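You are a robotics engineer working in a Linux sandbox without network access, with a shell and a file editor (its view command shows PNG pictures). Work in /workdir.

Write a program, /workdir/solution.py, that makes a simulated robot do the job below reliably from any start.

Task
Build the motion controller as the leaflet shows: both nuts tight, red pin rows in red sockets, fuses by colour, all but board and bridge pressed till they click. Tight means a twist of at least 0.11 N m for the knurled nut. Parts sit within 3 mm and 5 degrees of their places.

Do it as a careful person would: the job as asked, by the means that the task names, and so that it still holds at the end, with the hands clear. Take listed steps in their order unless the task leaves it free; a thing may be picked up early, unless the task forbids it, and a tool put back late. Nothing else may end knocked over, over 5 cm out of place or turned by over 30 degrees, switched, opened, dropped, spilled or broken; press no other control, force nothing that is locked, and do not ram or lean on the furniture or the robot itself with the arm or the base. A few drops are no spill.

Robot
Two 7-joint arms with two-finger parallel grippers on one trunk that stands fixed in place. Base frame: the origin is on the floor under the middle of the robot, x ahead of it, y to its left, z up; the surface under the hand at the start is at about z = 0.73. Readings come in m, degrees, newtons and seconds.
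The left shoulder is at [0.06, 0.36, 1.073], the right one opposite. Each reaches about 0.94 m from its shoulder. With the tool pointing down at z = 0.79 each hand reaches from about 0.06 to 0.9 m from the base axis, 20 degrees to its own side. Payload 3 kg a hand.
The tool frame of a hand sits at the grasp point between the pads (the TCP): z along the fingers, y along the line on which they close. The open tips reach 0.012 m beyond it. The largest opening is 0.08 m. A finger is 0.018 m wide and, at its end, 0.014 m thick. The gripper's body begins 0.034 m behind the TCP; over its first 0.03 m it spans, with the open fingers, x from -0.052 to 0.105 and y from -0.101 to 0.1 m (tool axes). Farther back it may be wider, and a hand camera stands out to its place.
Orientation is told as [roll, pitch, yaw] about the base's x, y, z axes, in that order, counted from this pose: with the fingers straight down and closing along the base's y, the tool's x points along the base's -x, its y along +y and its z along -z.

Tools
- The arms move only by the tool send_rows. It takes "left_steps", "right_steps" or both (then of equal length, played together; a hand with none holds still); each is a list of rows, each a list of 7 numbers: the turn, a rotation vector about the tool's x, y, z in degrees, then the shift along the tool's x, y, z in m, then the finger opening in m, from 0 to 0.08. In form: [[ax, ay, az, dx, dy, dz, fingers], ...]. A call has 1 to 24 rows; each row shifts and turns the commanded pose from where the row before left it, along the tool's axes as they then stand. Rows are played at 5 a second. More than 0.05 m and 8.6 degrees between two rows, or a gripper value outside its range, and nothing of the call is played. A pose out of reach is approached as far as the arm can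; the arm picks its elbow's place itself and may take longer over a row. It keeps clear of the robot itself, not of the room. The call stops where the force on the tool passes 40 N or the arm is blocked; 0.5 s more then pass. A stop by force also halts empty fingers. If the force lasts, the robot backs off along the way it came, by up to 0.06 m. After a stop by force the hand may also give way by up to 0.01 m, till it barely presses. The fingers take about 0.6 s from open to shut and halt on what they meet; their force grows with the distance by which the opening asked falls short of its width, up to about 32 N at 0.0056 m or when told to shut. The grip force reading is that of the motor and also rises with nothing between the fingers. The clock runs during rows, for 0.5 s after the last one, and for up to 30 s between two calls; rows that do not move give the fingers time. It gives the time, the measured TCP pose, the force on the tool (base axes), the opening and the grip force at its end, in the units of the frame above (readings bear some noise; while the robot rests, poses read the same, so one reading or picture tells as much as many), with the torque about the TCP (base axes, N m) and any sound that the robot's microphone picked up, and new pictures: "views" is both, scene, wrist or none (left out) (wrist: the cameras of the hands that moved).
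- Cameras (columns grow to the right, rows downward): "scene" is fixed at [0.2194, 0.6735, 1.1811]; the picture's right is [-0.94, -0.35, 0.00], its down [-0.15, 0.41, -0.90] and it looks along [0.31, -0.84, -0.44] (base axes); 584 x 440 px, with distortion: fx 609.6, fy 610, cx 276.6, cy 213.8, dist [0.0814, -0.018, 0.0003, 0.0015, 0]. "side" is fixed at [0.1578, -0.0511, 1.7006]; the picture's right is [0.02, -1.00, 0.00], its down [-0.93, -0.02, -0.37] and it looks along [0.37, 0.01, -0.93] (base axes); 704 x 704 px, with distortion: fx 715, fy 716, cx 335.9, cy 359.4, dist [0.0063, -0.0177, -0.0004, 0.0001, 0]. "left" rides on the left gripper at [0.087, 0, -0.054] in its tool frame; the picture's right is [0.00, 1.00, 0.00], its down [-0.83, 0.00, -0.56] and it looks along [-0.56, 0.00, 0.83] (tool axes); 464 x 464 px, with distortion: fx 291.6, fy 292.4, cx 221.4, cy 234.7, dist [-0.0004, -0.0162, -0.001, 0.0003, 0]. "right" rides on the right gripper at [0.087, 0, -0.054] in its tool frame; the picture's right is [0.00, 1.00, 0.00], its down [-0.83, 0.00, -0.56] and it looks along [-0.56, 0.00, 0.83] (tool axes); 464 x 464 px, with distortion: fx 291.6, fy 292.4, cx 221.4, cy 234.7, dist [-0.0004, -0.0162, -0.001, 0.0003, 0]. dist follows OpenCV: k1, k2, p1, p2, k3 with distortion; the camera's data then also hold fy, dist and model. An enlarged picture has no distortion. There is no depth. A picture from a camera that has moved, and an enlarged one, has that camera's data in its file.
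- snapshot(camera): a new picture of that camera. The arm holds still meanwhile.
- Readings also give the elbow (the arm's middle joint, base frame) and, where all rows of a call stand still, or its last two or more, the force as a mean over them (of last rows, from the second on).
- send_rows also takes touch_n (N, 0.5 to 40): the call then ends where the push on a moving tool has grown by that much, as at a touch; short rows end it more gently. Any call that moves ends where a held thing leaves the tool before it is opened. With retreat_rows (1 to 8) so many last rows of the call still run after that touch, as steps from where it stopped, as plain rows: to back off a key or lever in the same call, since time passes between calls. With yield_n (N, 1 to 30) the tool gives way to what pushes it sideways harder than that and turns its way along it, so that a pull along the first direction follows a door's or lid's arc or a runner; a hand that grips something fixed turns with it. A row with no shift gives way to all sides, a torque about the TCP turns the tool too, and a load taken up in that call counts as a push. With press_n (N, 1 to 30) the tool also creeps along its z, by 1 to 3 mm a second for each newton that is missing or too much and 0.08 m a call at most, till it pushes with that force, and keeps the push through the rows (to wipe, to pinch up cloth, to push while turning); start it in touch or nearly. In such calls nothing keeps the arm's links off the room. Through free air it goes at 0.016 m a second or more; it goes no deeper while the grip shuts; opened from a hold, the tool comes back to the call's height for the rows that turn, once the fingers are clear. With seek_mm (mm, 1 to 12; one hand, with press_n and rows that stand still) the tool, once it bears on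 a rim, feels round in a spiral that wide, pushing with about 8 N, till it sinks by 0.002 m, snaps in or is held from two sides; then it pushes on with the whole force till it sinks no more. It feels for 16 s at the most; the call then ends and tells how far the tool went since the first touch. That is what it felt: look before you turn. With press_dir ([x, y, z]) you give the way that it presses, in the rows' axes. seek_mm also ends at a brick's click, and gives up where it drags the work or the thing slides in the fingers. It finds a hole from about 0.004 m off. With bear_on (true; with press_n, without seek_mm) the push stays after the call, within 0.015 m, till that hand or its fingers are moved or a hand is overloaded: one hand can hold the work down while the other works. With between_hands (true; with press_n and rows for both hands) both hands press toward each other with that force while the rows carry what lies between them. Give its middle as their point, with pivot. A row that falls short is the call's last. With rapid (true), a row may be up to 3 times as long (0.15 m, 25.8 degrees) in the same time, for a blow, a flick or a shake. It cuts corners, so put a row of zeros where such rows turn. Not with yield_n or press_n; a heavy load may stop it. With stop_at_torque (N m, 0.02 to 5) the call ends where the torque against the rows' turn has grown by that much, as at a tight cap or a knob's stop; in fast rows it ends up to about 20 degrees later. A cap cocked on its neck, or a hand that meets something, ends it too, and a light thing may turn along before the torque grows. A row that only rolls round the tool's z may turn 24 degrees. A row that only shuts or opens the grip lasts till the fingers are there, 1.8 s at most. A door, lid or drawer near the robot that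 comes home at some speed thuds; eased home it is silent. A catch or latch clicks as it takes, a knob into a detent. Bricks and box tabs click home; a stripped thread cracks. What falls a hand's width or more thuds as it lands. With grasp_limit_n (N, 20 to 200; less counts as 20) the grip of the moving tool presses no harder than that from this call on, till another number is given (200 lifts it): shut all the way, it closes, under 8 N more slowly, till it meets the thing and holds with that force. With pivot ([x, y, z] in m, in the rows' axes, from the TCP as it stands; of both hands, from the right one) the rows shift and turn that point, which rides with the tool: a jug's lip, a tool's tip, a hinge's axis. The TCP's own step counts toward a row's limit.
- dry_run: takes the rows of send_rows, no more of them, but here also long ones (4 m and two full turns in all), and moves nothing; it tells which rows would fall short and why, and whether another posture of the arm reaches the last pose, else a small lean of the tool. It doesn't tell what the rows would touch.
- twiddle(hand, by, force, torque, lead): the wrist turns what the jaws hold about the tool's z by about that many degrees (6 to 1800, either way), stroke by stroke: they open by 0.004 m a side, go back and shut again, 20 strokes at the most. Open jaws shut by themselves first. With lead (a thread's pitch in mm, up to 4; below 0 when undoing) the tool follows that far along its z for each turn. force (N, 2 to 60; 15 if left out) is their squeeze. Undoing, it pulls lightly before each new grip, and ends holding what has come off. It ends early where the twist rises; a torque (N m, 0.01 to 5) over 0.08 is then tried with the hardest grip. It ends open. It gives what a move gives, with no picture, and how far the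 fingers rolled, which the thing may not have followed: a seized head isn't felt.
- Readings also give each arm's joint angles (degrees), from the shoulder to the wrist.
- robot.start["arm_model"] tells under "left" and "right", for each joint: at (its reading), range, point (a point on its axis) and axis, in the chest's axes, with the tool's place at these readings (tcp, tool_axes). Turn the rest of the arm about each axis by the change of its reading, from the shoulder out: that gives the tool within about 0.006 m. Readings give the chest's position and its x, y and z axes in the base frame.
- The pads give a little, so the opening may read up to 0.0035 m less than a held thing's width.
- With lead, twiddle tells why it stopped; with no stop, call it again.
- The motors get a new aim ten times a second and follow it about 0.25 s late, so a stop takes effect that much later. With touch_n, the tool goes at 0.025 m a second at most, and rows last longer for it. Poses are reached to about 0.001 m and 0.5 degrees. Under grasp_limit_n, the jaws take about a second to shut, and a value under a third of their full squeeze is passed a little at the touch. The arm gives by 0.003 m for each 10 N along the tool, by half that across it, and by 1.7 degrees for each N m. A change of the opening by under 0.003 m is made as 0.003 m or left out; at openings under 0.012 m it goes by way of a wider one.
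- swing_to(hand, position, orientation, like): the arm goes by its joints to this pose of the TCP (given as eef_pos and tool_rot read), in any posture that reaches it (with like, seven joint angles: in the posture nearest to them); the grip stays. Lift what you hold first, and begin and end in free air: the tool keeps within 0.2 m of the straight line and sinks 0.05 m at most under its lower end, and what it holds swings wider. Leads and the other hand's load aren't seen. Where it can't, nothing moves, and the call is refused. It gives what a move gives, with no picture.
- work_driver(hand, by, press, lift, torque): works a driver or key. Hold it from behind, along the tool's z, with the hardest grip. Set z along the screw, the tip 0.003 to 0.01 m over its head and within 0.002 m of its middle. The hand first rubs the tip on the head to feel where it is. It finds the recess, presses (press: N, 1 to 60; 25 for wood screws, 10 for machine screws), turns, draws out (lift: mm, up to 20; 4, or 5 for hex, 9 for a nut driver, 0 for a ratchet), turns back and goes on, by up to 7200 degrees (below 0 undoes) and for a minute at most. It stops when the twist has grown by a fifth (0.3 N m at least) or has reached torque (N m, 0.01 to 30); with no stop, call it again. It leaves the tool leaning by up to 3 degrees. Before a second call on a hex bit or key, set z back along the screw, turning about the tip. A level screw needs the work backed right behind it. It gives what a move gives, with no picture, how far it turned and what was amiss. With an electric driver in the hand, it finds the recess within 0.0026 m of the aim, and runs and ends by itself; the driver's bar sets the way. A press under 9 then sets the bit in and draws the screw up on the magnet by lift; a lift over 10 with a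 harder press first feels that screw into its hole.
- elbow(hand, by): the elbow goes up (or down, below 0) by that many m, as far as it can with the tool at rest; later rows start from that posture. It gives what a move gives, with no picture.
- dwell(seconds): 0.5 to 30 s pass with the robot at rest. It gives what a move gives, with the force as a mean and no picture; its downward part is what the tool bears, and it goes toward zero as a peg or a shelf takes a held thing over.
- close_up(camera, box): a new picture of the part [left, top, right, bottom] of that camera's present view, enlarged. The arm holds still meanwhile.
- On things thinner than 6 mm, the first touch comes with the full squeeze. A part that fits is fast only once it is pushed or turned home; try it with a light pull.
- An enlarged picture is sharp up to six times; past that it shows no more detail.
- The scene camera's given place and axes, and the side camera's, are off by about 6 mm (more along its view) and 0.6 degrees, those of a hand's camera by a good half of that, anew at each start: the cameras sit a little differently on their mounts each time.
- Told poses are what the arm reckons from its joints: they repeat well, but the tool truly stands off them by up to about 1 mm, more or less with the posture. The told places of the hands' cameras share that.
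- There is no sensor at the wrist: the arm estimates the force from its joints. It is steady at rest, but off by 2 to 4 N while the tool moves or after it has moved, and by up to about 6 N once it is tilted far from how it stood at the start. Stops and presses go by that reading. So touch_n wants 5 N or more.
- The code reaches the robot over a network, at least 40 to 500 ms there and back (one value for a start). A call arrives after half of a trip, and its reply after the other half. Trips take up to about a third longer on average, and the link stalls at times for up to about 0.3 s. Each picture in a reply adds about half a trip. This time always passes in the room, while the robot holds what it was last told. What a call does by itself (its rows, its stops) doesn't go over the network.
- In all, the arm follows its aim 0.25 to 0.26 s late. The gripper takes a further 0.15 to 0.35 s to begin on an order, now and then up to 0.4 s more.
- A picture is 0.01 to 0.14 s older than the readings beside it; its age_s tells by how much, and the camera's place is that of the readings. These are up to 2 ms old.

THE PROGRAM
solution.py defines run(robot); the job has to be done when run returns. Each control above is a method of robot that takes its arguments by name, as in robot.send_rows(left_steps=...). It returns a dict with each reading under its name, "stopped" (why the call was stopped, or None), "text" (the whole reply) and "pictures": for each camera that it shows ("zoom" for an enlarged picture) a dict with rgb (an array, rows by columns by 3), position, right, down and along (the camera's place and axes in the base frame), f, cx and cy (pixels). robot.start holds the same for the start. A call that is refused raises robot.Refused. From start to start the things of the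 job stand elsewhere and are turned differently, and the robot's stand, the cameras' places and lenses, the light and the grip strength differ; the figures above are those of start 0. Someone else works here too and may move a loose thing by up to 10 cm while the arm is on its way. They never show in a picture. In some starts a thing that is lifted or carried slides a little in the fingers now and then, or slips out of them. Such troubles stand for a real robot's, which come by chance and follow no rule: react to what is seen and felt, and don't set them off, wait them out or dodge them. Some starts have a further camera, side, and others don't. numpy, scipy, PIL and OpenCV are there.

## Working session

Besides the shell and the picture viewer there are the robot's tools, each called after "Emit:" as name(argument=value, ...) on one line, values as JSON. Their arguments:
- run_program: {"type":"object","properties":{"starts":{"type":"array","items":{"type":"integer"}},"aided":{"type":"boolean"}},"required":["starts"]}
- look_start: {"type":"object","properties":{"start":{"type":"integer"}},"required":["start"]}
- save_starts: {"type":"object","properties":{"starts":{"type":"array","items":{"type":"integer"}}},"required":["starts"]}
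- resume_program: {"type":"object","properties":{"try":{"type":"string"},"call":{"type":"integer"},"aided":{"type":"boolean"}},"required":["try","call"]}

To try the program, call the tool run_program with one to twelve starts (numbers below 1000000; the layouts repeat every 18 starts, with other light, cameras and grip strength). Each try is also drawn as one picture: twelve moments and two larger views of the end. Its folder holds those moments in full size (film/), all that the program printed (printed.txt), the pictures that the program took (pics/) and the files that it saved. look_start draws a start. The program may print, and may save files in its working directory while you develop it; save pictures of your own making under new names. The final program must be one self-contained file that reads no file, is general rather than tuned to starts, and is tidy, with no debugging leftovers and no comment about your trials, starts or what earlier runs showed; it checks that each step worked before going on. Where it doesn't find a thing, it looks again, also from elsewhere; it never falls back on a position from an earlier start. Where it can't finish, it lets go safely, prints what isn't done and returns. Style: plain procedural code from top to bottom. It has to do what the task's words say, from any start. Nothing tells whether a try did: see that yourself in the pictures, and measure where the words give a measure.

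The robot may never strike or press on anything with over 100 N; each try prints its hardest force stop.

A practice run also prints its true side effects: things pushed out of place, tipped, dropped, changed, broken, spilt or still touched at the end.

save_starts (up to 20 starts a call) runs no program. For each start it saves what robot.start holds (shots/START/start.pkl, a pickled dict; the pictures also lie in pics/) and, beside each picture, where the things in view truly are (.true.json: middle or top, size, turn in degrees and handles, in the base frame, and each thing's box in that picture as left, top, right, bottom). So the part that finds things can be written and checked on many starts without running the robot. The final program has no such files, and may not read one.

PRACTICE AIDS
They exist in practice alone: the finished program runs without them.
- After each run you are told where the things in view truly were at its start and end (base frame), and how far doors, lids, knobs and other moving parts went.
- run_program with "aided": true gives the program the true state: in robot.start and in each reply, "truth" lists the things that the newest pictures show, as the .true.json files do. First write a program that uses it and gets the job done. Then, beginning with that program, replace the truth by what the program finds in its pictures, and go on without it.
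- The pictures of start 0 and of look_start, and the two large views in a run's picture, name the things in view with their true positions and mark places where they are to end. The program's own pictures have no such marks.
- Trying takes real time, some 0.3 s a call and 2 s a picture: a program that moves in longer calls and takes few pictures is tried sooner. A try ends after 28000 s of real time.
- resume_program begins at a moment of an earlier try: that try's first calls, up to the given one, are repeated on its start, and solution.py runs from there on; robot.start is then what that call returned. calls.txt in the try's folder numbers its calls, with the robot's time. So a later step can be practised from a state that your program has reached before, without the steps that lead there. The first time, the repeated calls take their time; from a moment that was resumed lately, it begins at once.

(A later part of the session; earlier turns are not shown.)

```bash
cd /workdir && ls && wc -l src/*.py && cat src/a_head.py src/b_arm.py src/c_model.py
```

```text
a_.py
build.py
cal0.py
cal1.py
cal2.py
dat.py
data0.pkl
e1.py
e2.py
e3.py
e4.py
e5.py
e6.py
e7.py
e8.py
e9.py
ed.py
he0.npy
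lg.py
lib.py
lib0.py
mk.sh
mock0.py
mont.py
off.py
ortho0.py
p1.py
p2.py
p3.py
pics
room0.py
runs
s2.py
s3.py
s_all.py
s_drv.py
s_fin.py
s_psu.py
shape.py
shots
sides.py
solution.py
src
src_023
src_032
st.py
start0
survey.pkl
sv.py
t1.py
t10.py
t11.py
t12.py
t13.py
t2.py
t3.py
t4.py
t5.py
t6.py
t7.py
t8.py
t9.py
t_arm.py
truth.py
u1.py
v
x1.py
x2.py
x3.py
xcfg.py
xdev.py
xf.py
xrun.py
    94 src/a_head.py
   164 src/b_arm.py
   290 src/c_model.py
   131 src/d_parts.py
   254 src/e_motion.py
    89 src/f_look.py
   205 src/g_survey.py
   336 src/h_plan.py
   205 src/i_measure.py
   212 src/j_handle.py
   261 src/k_seat.py
  2241 total
"""Builds the motion controller from the leaflet with two arms.

The hand cameras are calibrated on the fingers. Every part is found by colour and measured by
fitting a model of its edges to enlarged pictures. Parts that lie on their side are stood up by
passing them from one hand to the other. Each move is checked against a model of the room, and
each step is checked before the next one begins.

Poses are 4 x 4 matrices in metres; the sizes of parts are written in millimetres.
"""
import itertools

import cv2
import numpy as np
from scipy import ndimage
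from scipy.spatial import ConvexHull
from scipy.spatial.transform import Rotation

MM = 0.001
SIGNS = np.array(list(itertools.product((-1, 1), repeat=3)))
HANDS = ("right", "left")
OTHER = {"left": "right", "right": "left"}

# What the program knows at present: the robot, its last readings, the room and the things in it.
state = {}
arms = {"right": {}, "left": {}}
things = []


class Trouble(Exception):
    """A step did not work."""


# ---------------------------------------------------------------------------------------------
# Poses
# ---------------------------------------------------------------------------------------------

def pose(position=(0, 0, 0), rotation=None):
    result = np.eye(4)
    result[:3, 3] = position
    if rotation is not None:
        result[:3, :3] = rotation
    return result


def shift(x=0.0, y=0.0, z=0.0):
    return pose((x, y, z))


def turn(axis, degrees):
    return pose(rotation=Rotation.from_euler(axis, degrees, degrees=True).as_matrix())


def from_vector(vector):
    """The pose of a shift (m) and a rotation vector (radians)."""
    return pose(vector[:3], Rotation.from_rotvec(vector[3:]).as_matrix())


def to_vector(matrix):
    return np.r_[matrix[:3, 3], Rotation.from_matrix(matrix[:3, :3]).as_rotvec()]


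def inverse(matrix):
    return np.linalg.inv(matrix)


def moved(matrix, points):
    return np.asarray(points, float) @ matrix[:3, :3].T + matrix[:3, 3]


def raised(matrix, height):
    return shift(z=height) @ matrix


def apart(first, second):
    """The distance (m) and the angle (degrees) between two poses."""
    step = to_vector(inverse(first) @ second)
    return np.linalg.norm(step[:3]), np.degrees(np.linalg.norm(step[3:]))


def is_near(first, second, distance, angle):
    return np.less(apart(first, second), (distance, angle)).all()


def unit(vector):
    return vector / (np.linalg.norm(vector, axis=-1, keepdims=True) + 1e-12)


FINGERS_DOWN = turn("y", 180)


def hand_pose(position, yaw=0.0, pitch=0.0):
    return pose(position) @ turn("z", yaw) @ turn("y", pitch) @ FINGERS_DOWN


# ---------------------------------------------------------------------------------------------
# The shape and the reach of the arms
# ---------------------------------------------------------------------------------------------

# The right arm's links (offset, length, twist) and the mapping from their angles to the joints'
# readings. The left arm is its mirror image.
LINKS = ((0, 0, 0), (0, 0, -90), (0, 0.316, 90), (0.0825, 0, 90), (-0.0825, 0.384, -90), (0, 0, 90),
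         (0.088, 0, 90))
LINK_FRAMES = [turn("x", twist) @ shift(offset, 0, length) for offset, length, twist in LINKS]
TOOL_ON_WRIST = shift(z=0.207) @ turn("z", 135)
JOINT_SIGN = np.array([1, 1, 1, -1, 1, -1, 1])
JOINT_ZERO = np.array([0, 0, 0, 0, 0, 180, -45])
SHOULDER = np.array([0.06, -0.36, 1.073])
MIRROR = {"right": np.eye(4), "left": np.diag([1.0, -1, 1, 1])}
JOINT_LOW = np.array([-150, -90, -150, -165, -152, 12, -152])
JOINT_HIGH = np.array([150, 90, 150, -34, 152, 200, 152])


def lump(low, high, radius=0.0):
    """A box with rounded edges, given in mm, as one row: middle, axes, half sizes, radius."""
    low, high = np.array(low) * MM, np.array(high) * MM
    return np.r_[(low + high) / 2, np.eye(3).ravel(), np.abs(high - low) / 2, radius * MM][None]


def placed(matrix, lumps):
    """The lumps at one pose, or at each of a stack of poses."""
    rotation = matrix[..., None, :3, :3]
    middle = (rotation @ lumps[:, :3, None])[..., 0] + matrix[..., None, :3, 3]
    axes = rotation @ lumps[:, 3:12].reshape(-1, 3, 3)
    sizes = np.broadcast_to(lumps[:, 12:], middle.shape[:-1] + (4,))
    return np.concatenate([middle, axes.reshape(middle.shape[:-1] + (9,)), sizes], -1)


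def corners_of(lumps):
    return (lumps[:, None, :3] + (SIGNS * (lumps[:, None, 12:15] + lumps[:, None, 15:]))
            @ lumps[:, 3:12].reshape(-1, 3, 3).transpose(0, 2, 1)).reshape(-1, 3)


def clearance(lumps, others, limit=0.05):
    """How far a set of lumps, or each of a stack of sets, at least stays from the others."""
    flat = lumps.reshape(-1, 16)
    result = np.full(len(flat), limit)
    axes = others[:, 3:12].reshape(-1, 3, 3)
    local = np.abs((flat[:, :3] @ axes).transpose(1, 0, 2) - np.einsum("ni,nij->nj", others[:, :3], axes))
    rough = np.linalg.norm(np.maximum(local - others[:, 12:15], 0), axis=2) - others[:, 15]
    rough -= (np.linalg.norm(flat[:, 12:15], axis=1) + flat[:, 15])[:, None]
    rows, columns = np.nonzero(rough < limit)
    for begin in range(0, len(rows), 20000):
        i, j = rows[begin:begin + 20000], columns[begin:begin + 20000]
        a, b = flat[i], others[j]
        axes_a = a[:, 3:12].reshape(-1, 3, 3)
        relative = axes_a.transpose(0, 2, 1) @ axes[j]
        between = np.einsum("ni,nij->nj", b[:, :3] - a[:, :3], axes_a)
        own, theirs = np.broadcast_to(np.eye(3), relative.shape), relative.transpose(0, 2, 1)
        near_a = np.clip(between, -a[:, 12:15], a[:, 12:15])
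        towards = np.clip(np.einsum("ni,nij->nj", near_a - between, relative), -b[:, 12:15], b[:, 12:15])
        near_b = between + np.einsum("nij,nj->ni", relative, towards)
        nearest = near_b - np.clip(near_b, -a[:, 12:15], a[:, 12:15])
        crossed = np.cross(own[:, :, None], theirs[:, None]).reshape(-1, 9, 3)
        ways = np.concatenate([own, theirs, crossed, nearest[:, None]], 1)
        length = np.linalg.norm(ways, axis=2)
        span = (np.abs(ways @ between[:, :, None]) - np.abs(ways) @ a[:, 12:15, None]
                - np.abs(ways @ relative) @ b[:, 12:15, None])[..., 0]
        gap = np.where(length > 1e-5, span / np.maximum(length, 1e-5), -1).max(1) - a[:, 15] - b[:, 15]
        np.minimum.at(result, i, np.maximum(gap, rough[i, j]))
    return result.reshape(lumps.shape[:-1]).min(-1)


ARM_LUMPS = ((0, lump((0, 0, -300), (0, 0, -60), 75)), (0, lump((0, -75, 0), (0, 75, 0), 60)),
             (2, lump((0, 0, -250), (0, 0, -70), 62)), (3, lump((0, 0, -58), (0, 0, 58), 57)),
             (4, lump((0, 0, -320), (0, 0, -220), 60)), (4, lump((-10, 50, -200), (10, 80, -140), 32)),
             (4, lump((-10, 80, -140), (10, 95, -30), 28)), (4, lump((0, 0, 0), (0, 80, 0), 54)),
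             (5, lump((10, -5, 0), (88, 32, 0), 50)), (6, lump((0, 0, 10), (0, 0, 70), 46)),
             (6, placed(turn("z", 45), lump((40, -14, 76), (68, 14, 86), 18))))
PALM = np.vstack([lump((-15, -94, -50), (15, 94, -40), 6), lump((-14, -93, -98), (14, 93, -55), 10),
                  lump((-52, -17, -82), (-28, 17, -44)), lump((40, -7, -85), (85, 7, -62)),
                  placed(shift(0.089, 0, -0.062) @ turn("y", -34), lump((-13, -13, -13), (13, 13, 13)))])
FINGER = np.vstack([lump((-9, 0, -7), (9, 15, 12)), lump((-10, 8, -20), (10, 22, -7)),
                    lump((-11, 10, -35), (11, 26, -20))])


def finger_lumps(opening):
    one = placed(shift(y=opening / 2), FINGER)
    return np.vstack([one, placed(turn("z", 180), one)])


def hand_lumps(opening):
    return np.vstack([finger_lumps(opening), PALM])


def spins(radians):
    """A stack of turns about z."""
    result = np.zeros(np.shape(radians) + (4, 4)) + np.eye(4)
    result[..., 0, 0] = result[..., 1, 1] = np.cos(radians)
    result[..., 1, 0] = np.sin(radians)
    result[..., 0, 1] = -result[..., 1, 0]
    return result


def link_poses(hand, angles):
    """The pose of each link, for link angles in degrees (one posture or a stack)."""
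    frame, frames = MIRROR[hand] @ pose(SHOULDER), []
    for index, link in enumerate(LINK_FRAMES):
        frame = frame @ link @ spins(np.radians(angles[..., index]))
        frames.append(frame)
    return frames


def tool_pose(hand, angles):
    return link_poses(hand, angles)[6] @ TOOL_ON_WRIST @ MIRROR[hand]


def arm_lumps(hand, angles, on_tool):
    frames = link_poses(hand, angles)
    return np.concatenate([placed(frames[link], lumps) for link, lumps in ARM_LUMPS]
                          + [placed(frames[6] @ TOOL_ON_WRIST @ MIRROR[hand], on_tool)], -2)


def solve_links(wrist, q7):
    """For each angle of the last joint, the four postures of the right arm that give the wrist's pose."""
    sixth = wrist @ spins(-q7) @ inverse(LINK_FRAMES[6])
    back = np.einsum("nji,nj->ni", sixth[:, :3, :3], SHOULDER - sixth[:, :3, 3])
    upper, fore = np.hypot(0.316, 0.0825), np.hypot(0.384, 0.0825)
    found = []
    with np.errstate(invalid="ignore"):
        q4 = np.arccos((upper ** 2 + fore ** 2 - (back ** 2).sum(1)) / (2 * upper * fore))
        q4 += np.arctan2(0.316, 0.0825) + np.arctan2(0.384, 0.0825) - 2 * np.pi
        across = 0.0825 - 0.0825 * np.cos(q4) - 0.316 * np.sin(q4)
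        lean = np.arcsin((0.0825 * np.sin(q4) - 0.316 * np.cos(q4) - 0.384) / np.hypot(back[:, 0], back[:, 1]))
        for angle in (lean, np.pi - lean):
            q6 = angle - np.arctan2(back[:, 1], back[:, 0])
            q5 = np.arctan2(0, across) - np.arctan2(-back[:, 2], np.cos(q6) * back[:, 0] - np.sin(q6) * back[:, 1])
            third = sixth
            for q, link in ((q6, 5), (q5, 4), (q4, 3)):
                third = third @ spins(-q) @ inverse(LINK_FRAMES[link])
            q2 = np.arccos(np.clip(third[:, 2, 2], -1, 1))
            q1, q3 = np.arctan2(third[:, 1, 2], third[:, 0, 2]), np.arctan2(third[:, 2, 1], -third[:, 2, 0])
            found += [(q1, q2, q3, q4, q5, q6, q7), (q1 + np.pi, -q2, q3 + np.pi, q4, q5, q6, q7)]
        return (np.degrees(found).transpose(0, 2, 1) - JOINT_LOW) % 360 + JOINT_LOW


def all_postures(hand, tool):
    """Postures that reach the tool's pose, a few degrees apart."""
    wrist = MIRROR[hand] @ tool @ MIRROR[hand] @ inverse(TOOL_ON_WRIST)
    q7 = np.radians(np.linspace(JOINT_LOW[6], JOINT_HIGH[6], 150))
    found = solve_links(wrist, q7)
    for _ in range(2):
        allowed = (found <= JOINT_HIGH).all(2)
        if not allowed.any():
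            break
        jump = np.nan_to_num(np.abs((np.diff(found, axis=1) + 180) % 360 - 180).max(2), nan=12)
        length = np.r_[0, np.cumsum((jump * (allowed[:, 1:] | allowed[:, :-1])).max(0) + 0.01)]
        q7 = np.interp(np.arange(0, length[-1], 4.0), length, q7)
        found = solve_links(wrist, q7)
    return found[(found <= JOINT_HIGH).all(2)]


def strain(angles):
    """How awkward postures are: twisted links, a stretched arm and joints near their ends."""
    room = np.minimum(angles - JOINT_LOW, JOINT_HIGH - angles)
    return (((angles / (110, 150, 55, np.inf, 90, np.inf, 170)) ** 2).sum(-1)
            + (np.maximum(1 - room / 20, 0) ** 2).sum(-1))


# ---------------------------------------------------------------------------------------------
# Models made of convex pieces, and what a camera sees of them
# ---------------------------------------------------------------------------------------------

COLOURS = ("wood", "purple", "red", "blue", "navy", "yellow", "green", "orange", "brass", "grey", "black", "any")
ANY = COLOURS.index("any")
WOOD = np.array([160.0, 128, 92])
# Hue and its spread, least and most saturation, least brightness; in glare the colours are paler.
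HUES = (("wood", 31, 9.5, 0.31, 0.53, 34), ("purple", 275, 32, 0.25, 2, 20), ("red", 353, 21, 0.4, 2, 24),
        ("blue", 217, 24, 0.42, 2, 24), ("navy", 230, 38, 0.16, 2, 20), ("yellow", 50, 12, 0.62, 2, 50),
        ("green", 125, 52, 0.28, 2, 16), ("orange", 23, 11, 0.56, 2, 45), ("brass", 45, 21, 0.52, 2, 24),
        ("brass", 53, 13, 0.22, 2, 40), ("purple", 300, 38, 0.14, 2, 170), ("blue", 225, 28, 0.17, 2, 170),
        ("green", 115, 42, 0.14, 2, 170), ("red", 358, 16, 0.25, 2, 170))


def cuboid(colour, x, y, bottom, top, width, depth, bevel=0.0):
    half = np.array([width, depth, top - bottom]) / 2
    corners = SIGNS * half if not bevel else np.vstack([SIGNS * (half - bevel * (1 - axis)) for axis in np.eye(3)])
    return colour, corners + (x, y, (bottom + top) / 2)


def plate(colour, bottom, top, width, depth, radius):
    angles = np.radians(np.arange(0, 91, 22.5))
    arc = np.c_[np.cos(angles), np.sin(angles)] * radius + (width / 2 - radius, depth / 2 - radius)
    return colour, np.vstack([np.c_[arc * sign[:2], np.full(len(arc), top if sign[2] > 0 else bottom)]
                              for sign in SIGNS])


def turned(colour, x, y, profile, sides=20):
    """A round piece from its (height, radius) pairs."""
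    angles = np.arange(sides) * 2 * np.pi / sides
    return colour, np.vstack([np.c_[x + radius * np.cos(angles), y + radius * np.sin(angles), 0 * angles + height]
                              for height, radius in profile])


def spot(colour, x, y, height, radius):
    """A round mark or the mouth of a hole in a level face."""
    return turned(colour, x, y, ((height - 0.1, radius), (height + 0.02, radius)), 24)


def make_model(pieces, error=0.07):
    """A model of these pieces, whose edges lie about that many mm off the real ones."""
    corners, planes, edges, faces, owner = [], [], [], [], []
    for index, (_, points) in enumerate(pieces):
        hull = ConvexHull(points)
        same = np.abs(hull.equations[:, None] - hull.equations).max(2) < 1e-6
        face = same.argmax(1)
        first = sum(map(len, corners))
        for one, (triangle, neighbours) in enumerate(zip(hull.simplices, hull.neighbors)):
            for side, two in enumerate(neighbours):
                if face[one] < face[two]:
                    edges.append(np.delete(triangle, side) + first)
                    faces.append(hull.equations[[one, two], :3])
                    owner.append(index)
        corners.append(points * MM)
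        planes.append(hull.equations[np.unique(face)] * (1, 1, 1, MM))
    return dict(corners=np.vstack(corners), planes=planes, edges=np.array(edges), faces=np.array(faces),
                owner=np.array(owner), colour=np.array([COLOURS.index(colour) for colour, _ in pieces]),
                low=np.array([points.min(0) for points in corners]),
                high=np.array([points.max(0) for points in corners]), error=error * MM)


def middle_of(model):
    return (model["low"].min(0) + model["high"].max(0)) / 2


def project(picture, points):
    local = moved(inverse(picture["pose"]), points)
    return local[..., :2] / np.maximum(local[..., 2:], 1e-4) * picture["f"] + picture["centre"]


def rays(picture, pixels):
    """Directions in the base frame, of length 1 along the camera's axis."""
    flat = (np.asarray(pixels, float) - picture["centre"]) / picture["f"]
    return np.concatenate([flat, np.ones(flat.shape[:-1] + (1,))], -1) @ picture["pose"][:3, :3].T


def on_level(picture, pixels, height):
    ways, eye = rays(picture, pixels), picture["pose"][:3, 3]
    return eye + ways * (height - eye[2]) / np.minimum(ways[..., 2:], -1e-3)


def cast(picture, pixels, scene):
    """For each pixel: the depth, the entry of the scene [(model, pose)], its piece and the colour met."""
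    ways = rays(picture, pixels)
    depth = np.full(len(ways), np.inf)
    entry, piece, colour = np.full((3, len(ways)), -1)
    for number, (model, place) in enumerate(scene):
        ends = np.where(SIGNS[None] < 0, model["low"][:, None], model["high"][:, None])
        outline = project(picture, moved(place, ends))
        low, high = outline.min(1), outline.max(1)
        covered = np.nonzero(((pixels >= low.min(0)) & (pixels <= high.max(0))).all(1))[0]
        if not len(covered):
            continue
        eye, local = moved(inverse(place), picture["pose"][:3, 3]), ways[covered] @ place[:3, :3]
        u, v = pixels[covered].T
        for index, planes in enumerate(model["planes"]):
            near = np.nonzero((u >= low[index, 0]) & (u <= high[index, 0])
                              & (v >= low[index, 1]) & (v <= high[index, 1]))[0]
            if not len(near):
                continue
            slope = planes[:, :3] @ local[near].T + 1e-15
            reach = -(planes[:, :3] @ eye + planes[:, 3])[:, None] / slope
            enter = np.where(slope < 0, reach, -np.inf).max(0)
            hit = (enter > 0) & (enter < np.where(slope > 0, reach, np.inf).min(0)) & (enter < depth[covered[near]])
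            rows = covered[near[hit]]
            depth[rows], entry[rows], piece[rows], colour[rows] = enter[hit], number, index, model["colour"][index]
    return depth, entry, piece, colour


def visible_edges(picture, model, place, others, spacing):
    """Points on those edges of the model that the picture should show, about spacing pixels apart."""
    ends = moved(place, model["corners"])[model["edges"]]
    facing = np.einsum("eki,ei->ek", model["faces"] @ place[:3, :3].T, picture["pose"][:3, 3] - ends[:, 0]) > 0
    crease = facing.all(1) & ((model["faces"][:, 0] * model["faces"][:, 1]).sum(1) < 0.5)
    ahead = (moved(inverse(picture["pose"]), ends)[..., 2] > 0.02).all(1)
    span = np.diff(project(picture, ends), axis=1)[:, 0]
    count = np.round(np.linalg.norm(span, axis=1) / spacing + 0.25).astype(int)
    count = np.minimum(count, 400) * (((facing.sum(1) == 1) | crease) & ahead)
    edge = np.repeat(np.arange(len(ends)), count)
    share = (np.arange(len(edge)) - np.repeat(np.cumsum(count) - count, count) + 0.5) / count[edge]
    points = ends[edge, 0] + share[:, None] * (ends[edge, 1] - ends[edge, 0])
    pixels = project(picture, points)
    keep = ((pixels > 6) & (pixels < picture["size"] - 7)).all(1)
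    edge, share, points, pixels = edge[keep], share[keep], points[keep], pixels[keep]
    normal = unit(span[edge])[:, ::-1] * (1, -1)
    met = cast(picture, np.vstack([pixels - normal, pixels + normal]), [(model, place)] + others)
    depth, entry, piece, colour = (values.reshape(2, -1) for values in met)
    own = (entry == 0) & (piece == model["owner"][edge])
    outer, column = own[0].astype(int), np.arange(len(edge))
    inside, outside = model["colour"][model["owner"][edge]], colour[outer, column]
    behind = depth[outer, column] - moved(inverse(picture["pose"]), points)[:, 2]
    contour = (own.sum(0) == 1) & (behind > -0.5 * MM) & ((inside != outside) | (behind > 2 * MM))
    keep = contour | (own.all(0) & crease[edge])
    return {key: values[keep] for key, values in dict(
        points=moved(inverse(place), points), normal=normal * (2 * outer - 1)[:, None], inside=inside,
        outside=outside, edge=edge, share=share).items()}


def within(values, low, high, soft):
    return np.clip(np.minimum(values - low, high - values) / (2 * soft) + 0.5, 0, 1)


def colour_shares(rgb):
    """For each colour, how well each pixel of a white-balanced picture fits it, from 0 to 255."""
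    hue, saturation, value = cv2.split(cv2.cvtColor(cv2.GaussianBlur(rgb, (0, 0), 0.7), cv2.COLOR_RGB2HSV))
    shares = {}
    for name, middle, spread, palest, deepest, darkest in HUES:
        share = (within((hue - middle + 180) % 360 - 180, -spread, spread, 1.5 + spread / 6)
                 * within(saturation, palest, deepest, 0.04) * within(value, darkest, 999, darkest / 4))
        shares[name] = np.maximum(shares.get(name, 0), share)
    dull = within(saturation, -1, 0.31, 0.04)
    shares["grey"] = dull * within(value, 52, 999, 10)
    shares["black"] = np.maximum(within(value, -99, 30, 6), dull * within(value, -99, 95, 15))
    shares["any"] = 0.5 + 0 * hue
    return np.array([np.uint8(255 * shares[name]) for name in COLOURS])


def develop(shot, place, gains):
    """A picture ready for measuring, taken by a camera at this place."""
    rgb = shot["rgb"].astype(np.float32) * np.float32(gains)
    return dict(pose=place, f=shot["f"], centre=np.array([shot["cx"], shot["cy"]]), size=len(rgb),
                smooth=np.int16(cv2.GaussianBlur(np.sqrt(rgb + 8) * 1000, (0, 0), 0.9)), shares=colour_shares(rgb),
                open=np.ones(rgb.shape[:2], np.uint8))


def wood_gains(rgb):
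    """The gains that give the table top its usual colour."""
    pixels = cv2.blur(rgb.astype(np.float32), (5, 5))[::3, ::3].reshape(-1, 3) + 1
    tint = np.log(pixels[:, ::2] / pixels[:, 1:2])
    middle = np.log(WOOD[::2] / WOOD[1])
    for spread in (0.2, 0.12, 0.08, 0.08):
        wood = (np.linalg.norm(tint - middle, axis=1) < spread) & (pixels[:, 1] > 35) & (pixels[:, 0] < 250)
        if wood.sum() < 200:
            return np.ones(3)
        middle = np.median(tint[wood], 0)
    return WOOD / (np.exp([middle[0], 0, middle[1]]) * np.percentile(pixels[wood, 1], 65))


def evidence(picture, colour, low, high, step=1):
    """How much each cell between low and high speaks for the colour rather than for bare table."""
    field = np.zeros((high - low)[::-1], np.float32)
    first, last = np.clip([low, high], 0, picture["size"] // step)
    if (last > first).all():
        part = np.s_[first[1] * step:last[1] * step, first[0] * step:last[0] * step]
        share, wood = (picture["shares"][index][part] / np.float32(255) for index in (colour, 0))
        value = share * (1 - wood) - (1 - share) * (0.3 + 0.7 * wood) if colour else 2 * (wood - 1)
        (left, top), (right, bottom) = first - low, last - low
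        field[top:bottom, left:right] = cv2.resize(value * picture["open"][part], (int(right - left), int(bottom - top)),
                                                   interpolation=cv2.INTER_AREA)
    return field


def best_matches(picture, model, candidates, radius, others=(), normal=(0, 0, 1), detail=36, rim=0.0):
    """Slides each candidate pose in its plane to where the colours fit best: (area, share, pose), best first.

    With a rim, bare table is expected that far round the outline.
    """
    eye = picture["pose"][:3, 3]
    scale = picture["f"] / max(moved(inverse(picture["pose"]) @ candidates[0], middle_of(model))[2], 0.03)
    step = max(1, int(round(np.linalg.norm(model["high"].max(0) - model["low"].min(0)) * scale / detail)))
    reach, rim = int(radius * scale / step) + 1, int(np.ceil(rim * scale / step))
    outlines = np.array([project(picture, moved(place, model["corners"])) for place in candidates])
    outlines = np.clip(outlines, -picture["size"], 2 * picture["size"]) / step
    lows, highs = np.int64(np.floor(outlines.min(1))) - rim, np.int64(np.ceil(outlines.max(1))) + 1 + rim
    fields = {colour: evidence(picture, colour, lows.min(0) - reach, highs.max(0) + reach, step)
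              for colour in {0, *model["colour"]} - {ANY}}
    offsets = np.stack(np.meshgrid(*[np.arange(-reach, reach + 1)] * 2), -1).reshape(-1, 2)
    found = []
    for place, low, high in zip(candidates, lows, highs):
        cells = np.stack(np.meshgrid(np.arange(low[0], high[0]), np.arange(low[1], high[1])), -1)
        _, entry, _, colour = cast(picture, (cells.reshape(-1, 2) + 0.5) * step - 0.5, [(model, place), *others])
        entry, colour = entry.reshape(cells.shape[:2]), colour.reshape(cells.shape[:2])
        around = cv2.dilate(np.uint8(entry == 0), np.ones((2 * rim + 1, 2 * rim + 1), np.uint8)) & (entry < 0)
        colour = np.where((entry == 0) & (colour != ANY), colour, around - 1.0)
        (left, top), (right, bottom) = low - lows.min(0), high - lows.min(0) + 2 * reach
        total = np.zeros(len(offsets))
        for index in np.unique(colour[colour >= 0]):
            total += cv2.matchTemplate(fields[index][top:bottom, left:right], np.float32(colour == index),
                                       cv2.TM_CCORR).ravel()
        best = (total - 1e-3 * (offsets ** 2).sum(1)).argmax()
        middle = moved(place, middle_of(model))
        way = rays(picture, project(picture, middle) + offsets[best] * step)
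        slid = eye + way * np.dot(middle - eye, normal) / np.dot(way, normal)
        found.append((total[best] * (step / scale) ** 2, total[best] / max((colour > 0).sum(), 1),
                      pose(slid - middle) @ place))
    return sorted(found, key=lambda match: -match[0])


def find_edges(picture, pixels, edges, window):
    """How far off each edge lies in the picture, along its normal, and how sure that is."""
    steps = np.arange(-np.ceil(window) - 3, np.ceil(window) + 3.1, 0.5)
    normal = edges["normal"]
    at = pixels[:, None] + steps[:, None] * normal[:, None]
    values = sum(cv2.remap(picture["smooth"], np.float32(at + aside * (normal[:, ::-1] * (1, -1))[:, None]), None,
                           cv2.INTER_LINEAR, borderMode=cv2.BORDER_REPLICATE) / 150 for aside in (-1.3, 0, 1.3))
    slope = np.linalg.norm(values[:, 6:-4] - values[:, 4:-6], axis=2)
    u, v = np.clip(np.rint(at).astype(int), 0, picture["size"] - 1).transpose(2, 0, 1)
    own = picture["shares"][edges["inside"][:, None], v, u] / 255
    inner, outer = (own[:, :-12] + own[:, 2:-10]) / 2, (own[:, 12:] + own[:, 10:-2]) / 2
    same = (edges["inside"] == edges["outside"])[:, None]
    colours = (0.25 + 0.75 * inner) * (1 - 0.6 * np.where(same, 1 - outer, outer))
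    before, top, after = slope[:, :-2], slope[:, 1:-1], slope[:, 2:]
    sure = ((top >= before) & (top > after)) * np.clip((top - 2) / 8, 0, None) ** 0.5 * colours
    best = np.arange(len(sure)), (sure * np.exp(-0.7 * (steps[6:-6] / window) ** 2)).argmax(1)
    bend = np.maximum(2 * top - before - after, 1e-6)
    return steps[6:-6][best[1]] + 0.25 * np.clip((after - before) / bend, -1, 1)[best], np.minimum(sure[best], 1)


def fit_pose(pictures, model, place, slack, others=(), axes=None, windows=(6, 4, 2.5, 1.5)):
    """Refines a pose on the edges in the pictures; gives it and the share of the edges that were found.

    slack is how far the pose may stray from the given one along (mm) and about (degrees) the axes.
    """
    axes = np.eye(3) if axes is None else axes
    expected = place
    stiffness = 1 / (np.array(slack) * np.repeat((MM, np.pi / 180), 3)) ** 2
    middle, share = middle_of(model), 0.0
    for window in windows:
        found, centre = [], moved(place, middle)
        for picture in pictures:
            size = np.linalg.norm(np.ptp(project(picture, moved(place, model["corners"])), axis=0))
            edges = visible_edges(picture, model, place, list(others), np.clip(size / 70, 2, 5))
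            if len(edges["points"]) < 8:
                continue
            points = moved(place, edges["points"])
            pixels = project(picture, points)
            error = model["error"] * picture["f"] / np.linalg.norm(centre - picture["pose"][:3, 3])
            grain = max(error, 1)
            offset, weight = find_edges(picture, pixels, edges, window * grain)
            along = np.stack([((project(picture, points + 1e-5 * axis) - pixels) * edges["normal"]).sum(1) / 1e-5
                              for axis in axes.T], 1) / grain
            # All the points of an edge share the error that the model has there.
            variance = 4 + np.bincount(edges["edge"], weight)[edges["edge"]] * (error / grain) ** 2
            found.append((np.c_[along, np.cross((points - centre) @ axes, along)], offset / grain, weight, variance))
        if not found:
            return place, 0.0
        slopes, offsets, weights, variances = map(np.concatenate, zip(*found))
        strayed = np.r_[(centre - moved(expected, middle)) @ axes,
                        to_vector(place @ inverse(expected))[3:] @ axes]
        step = np.zeros(6)
        for tolerance in (1.0, 0.7, 0.5, 0.35, 0.3, 0.3):
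            trust = weights / variances / (1 + ((offsets - slopes @ step) / (window * tolerance)) ** 2)
            step = np.linalg.solve(slopes.T @ (slopes * trust[:, None]) + np.diag(stiffness),
                                   slopes.T @ (trust * offsets) - stiffness * strayed)
        place = pose(centre) @ from_vector(np.r_[axes @ step[:3], axes @ step[3:]]) @ pose(-centre) @ place
        share = np.mean((np.abs(offsets - slopes @ step) < 1) & (weights > 0.15))
    return place, share
```

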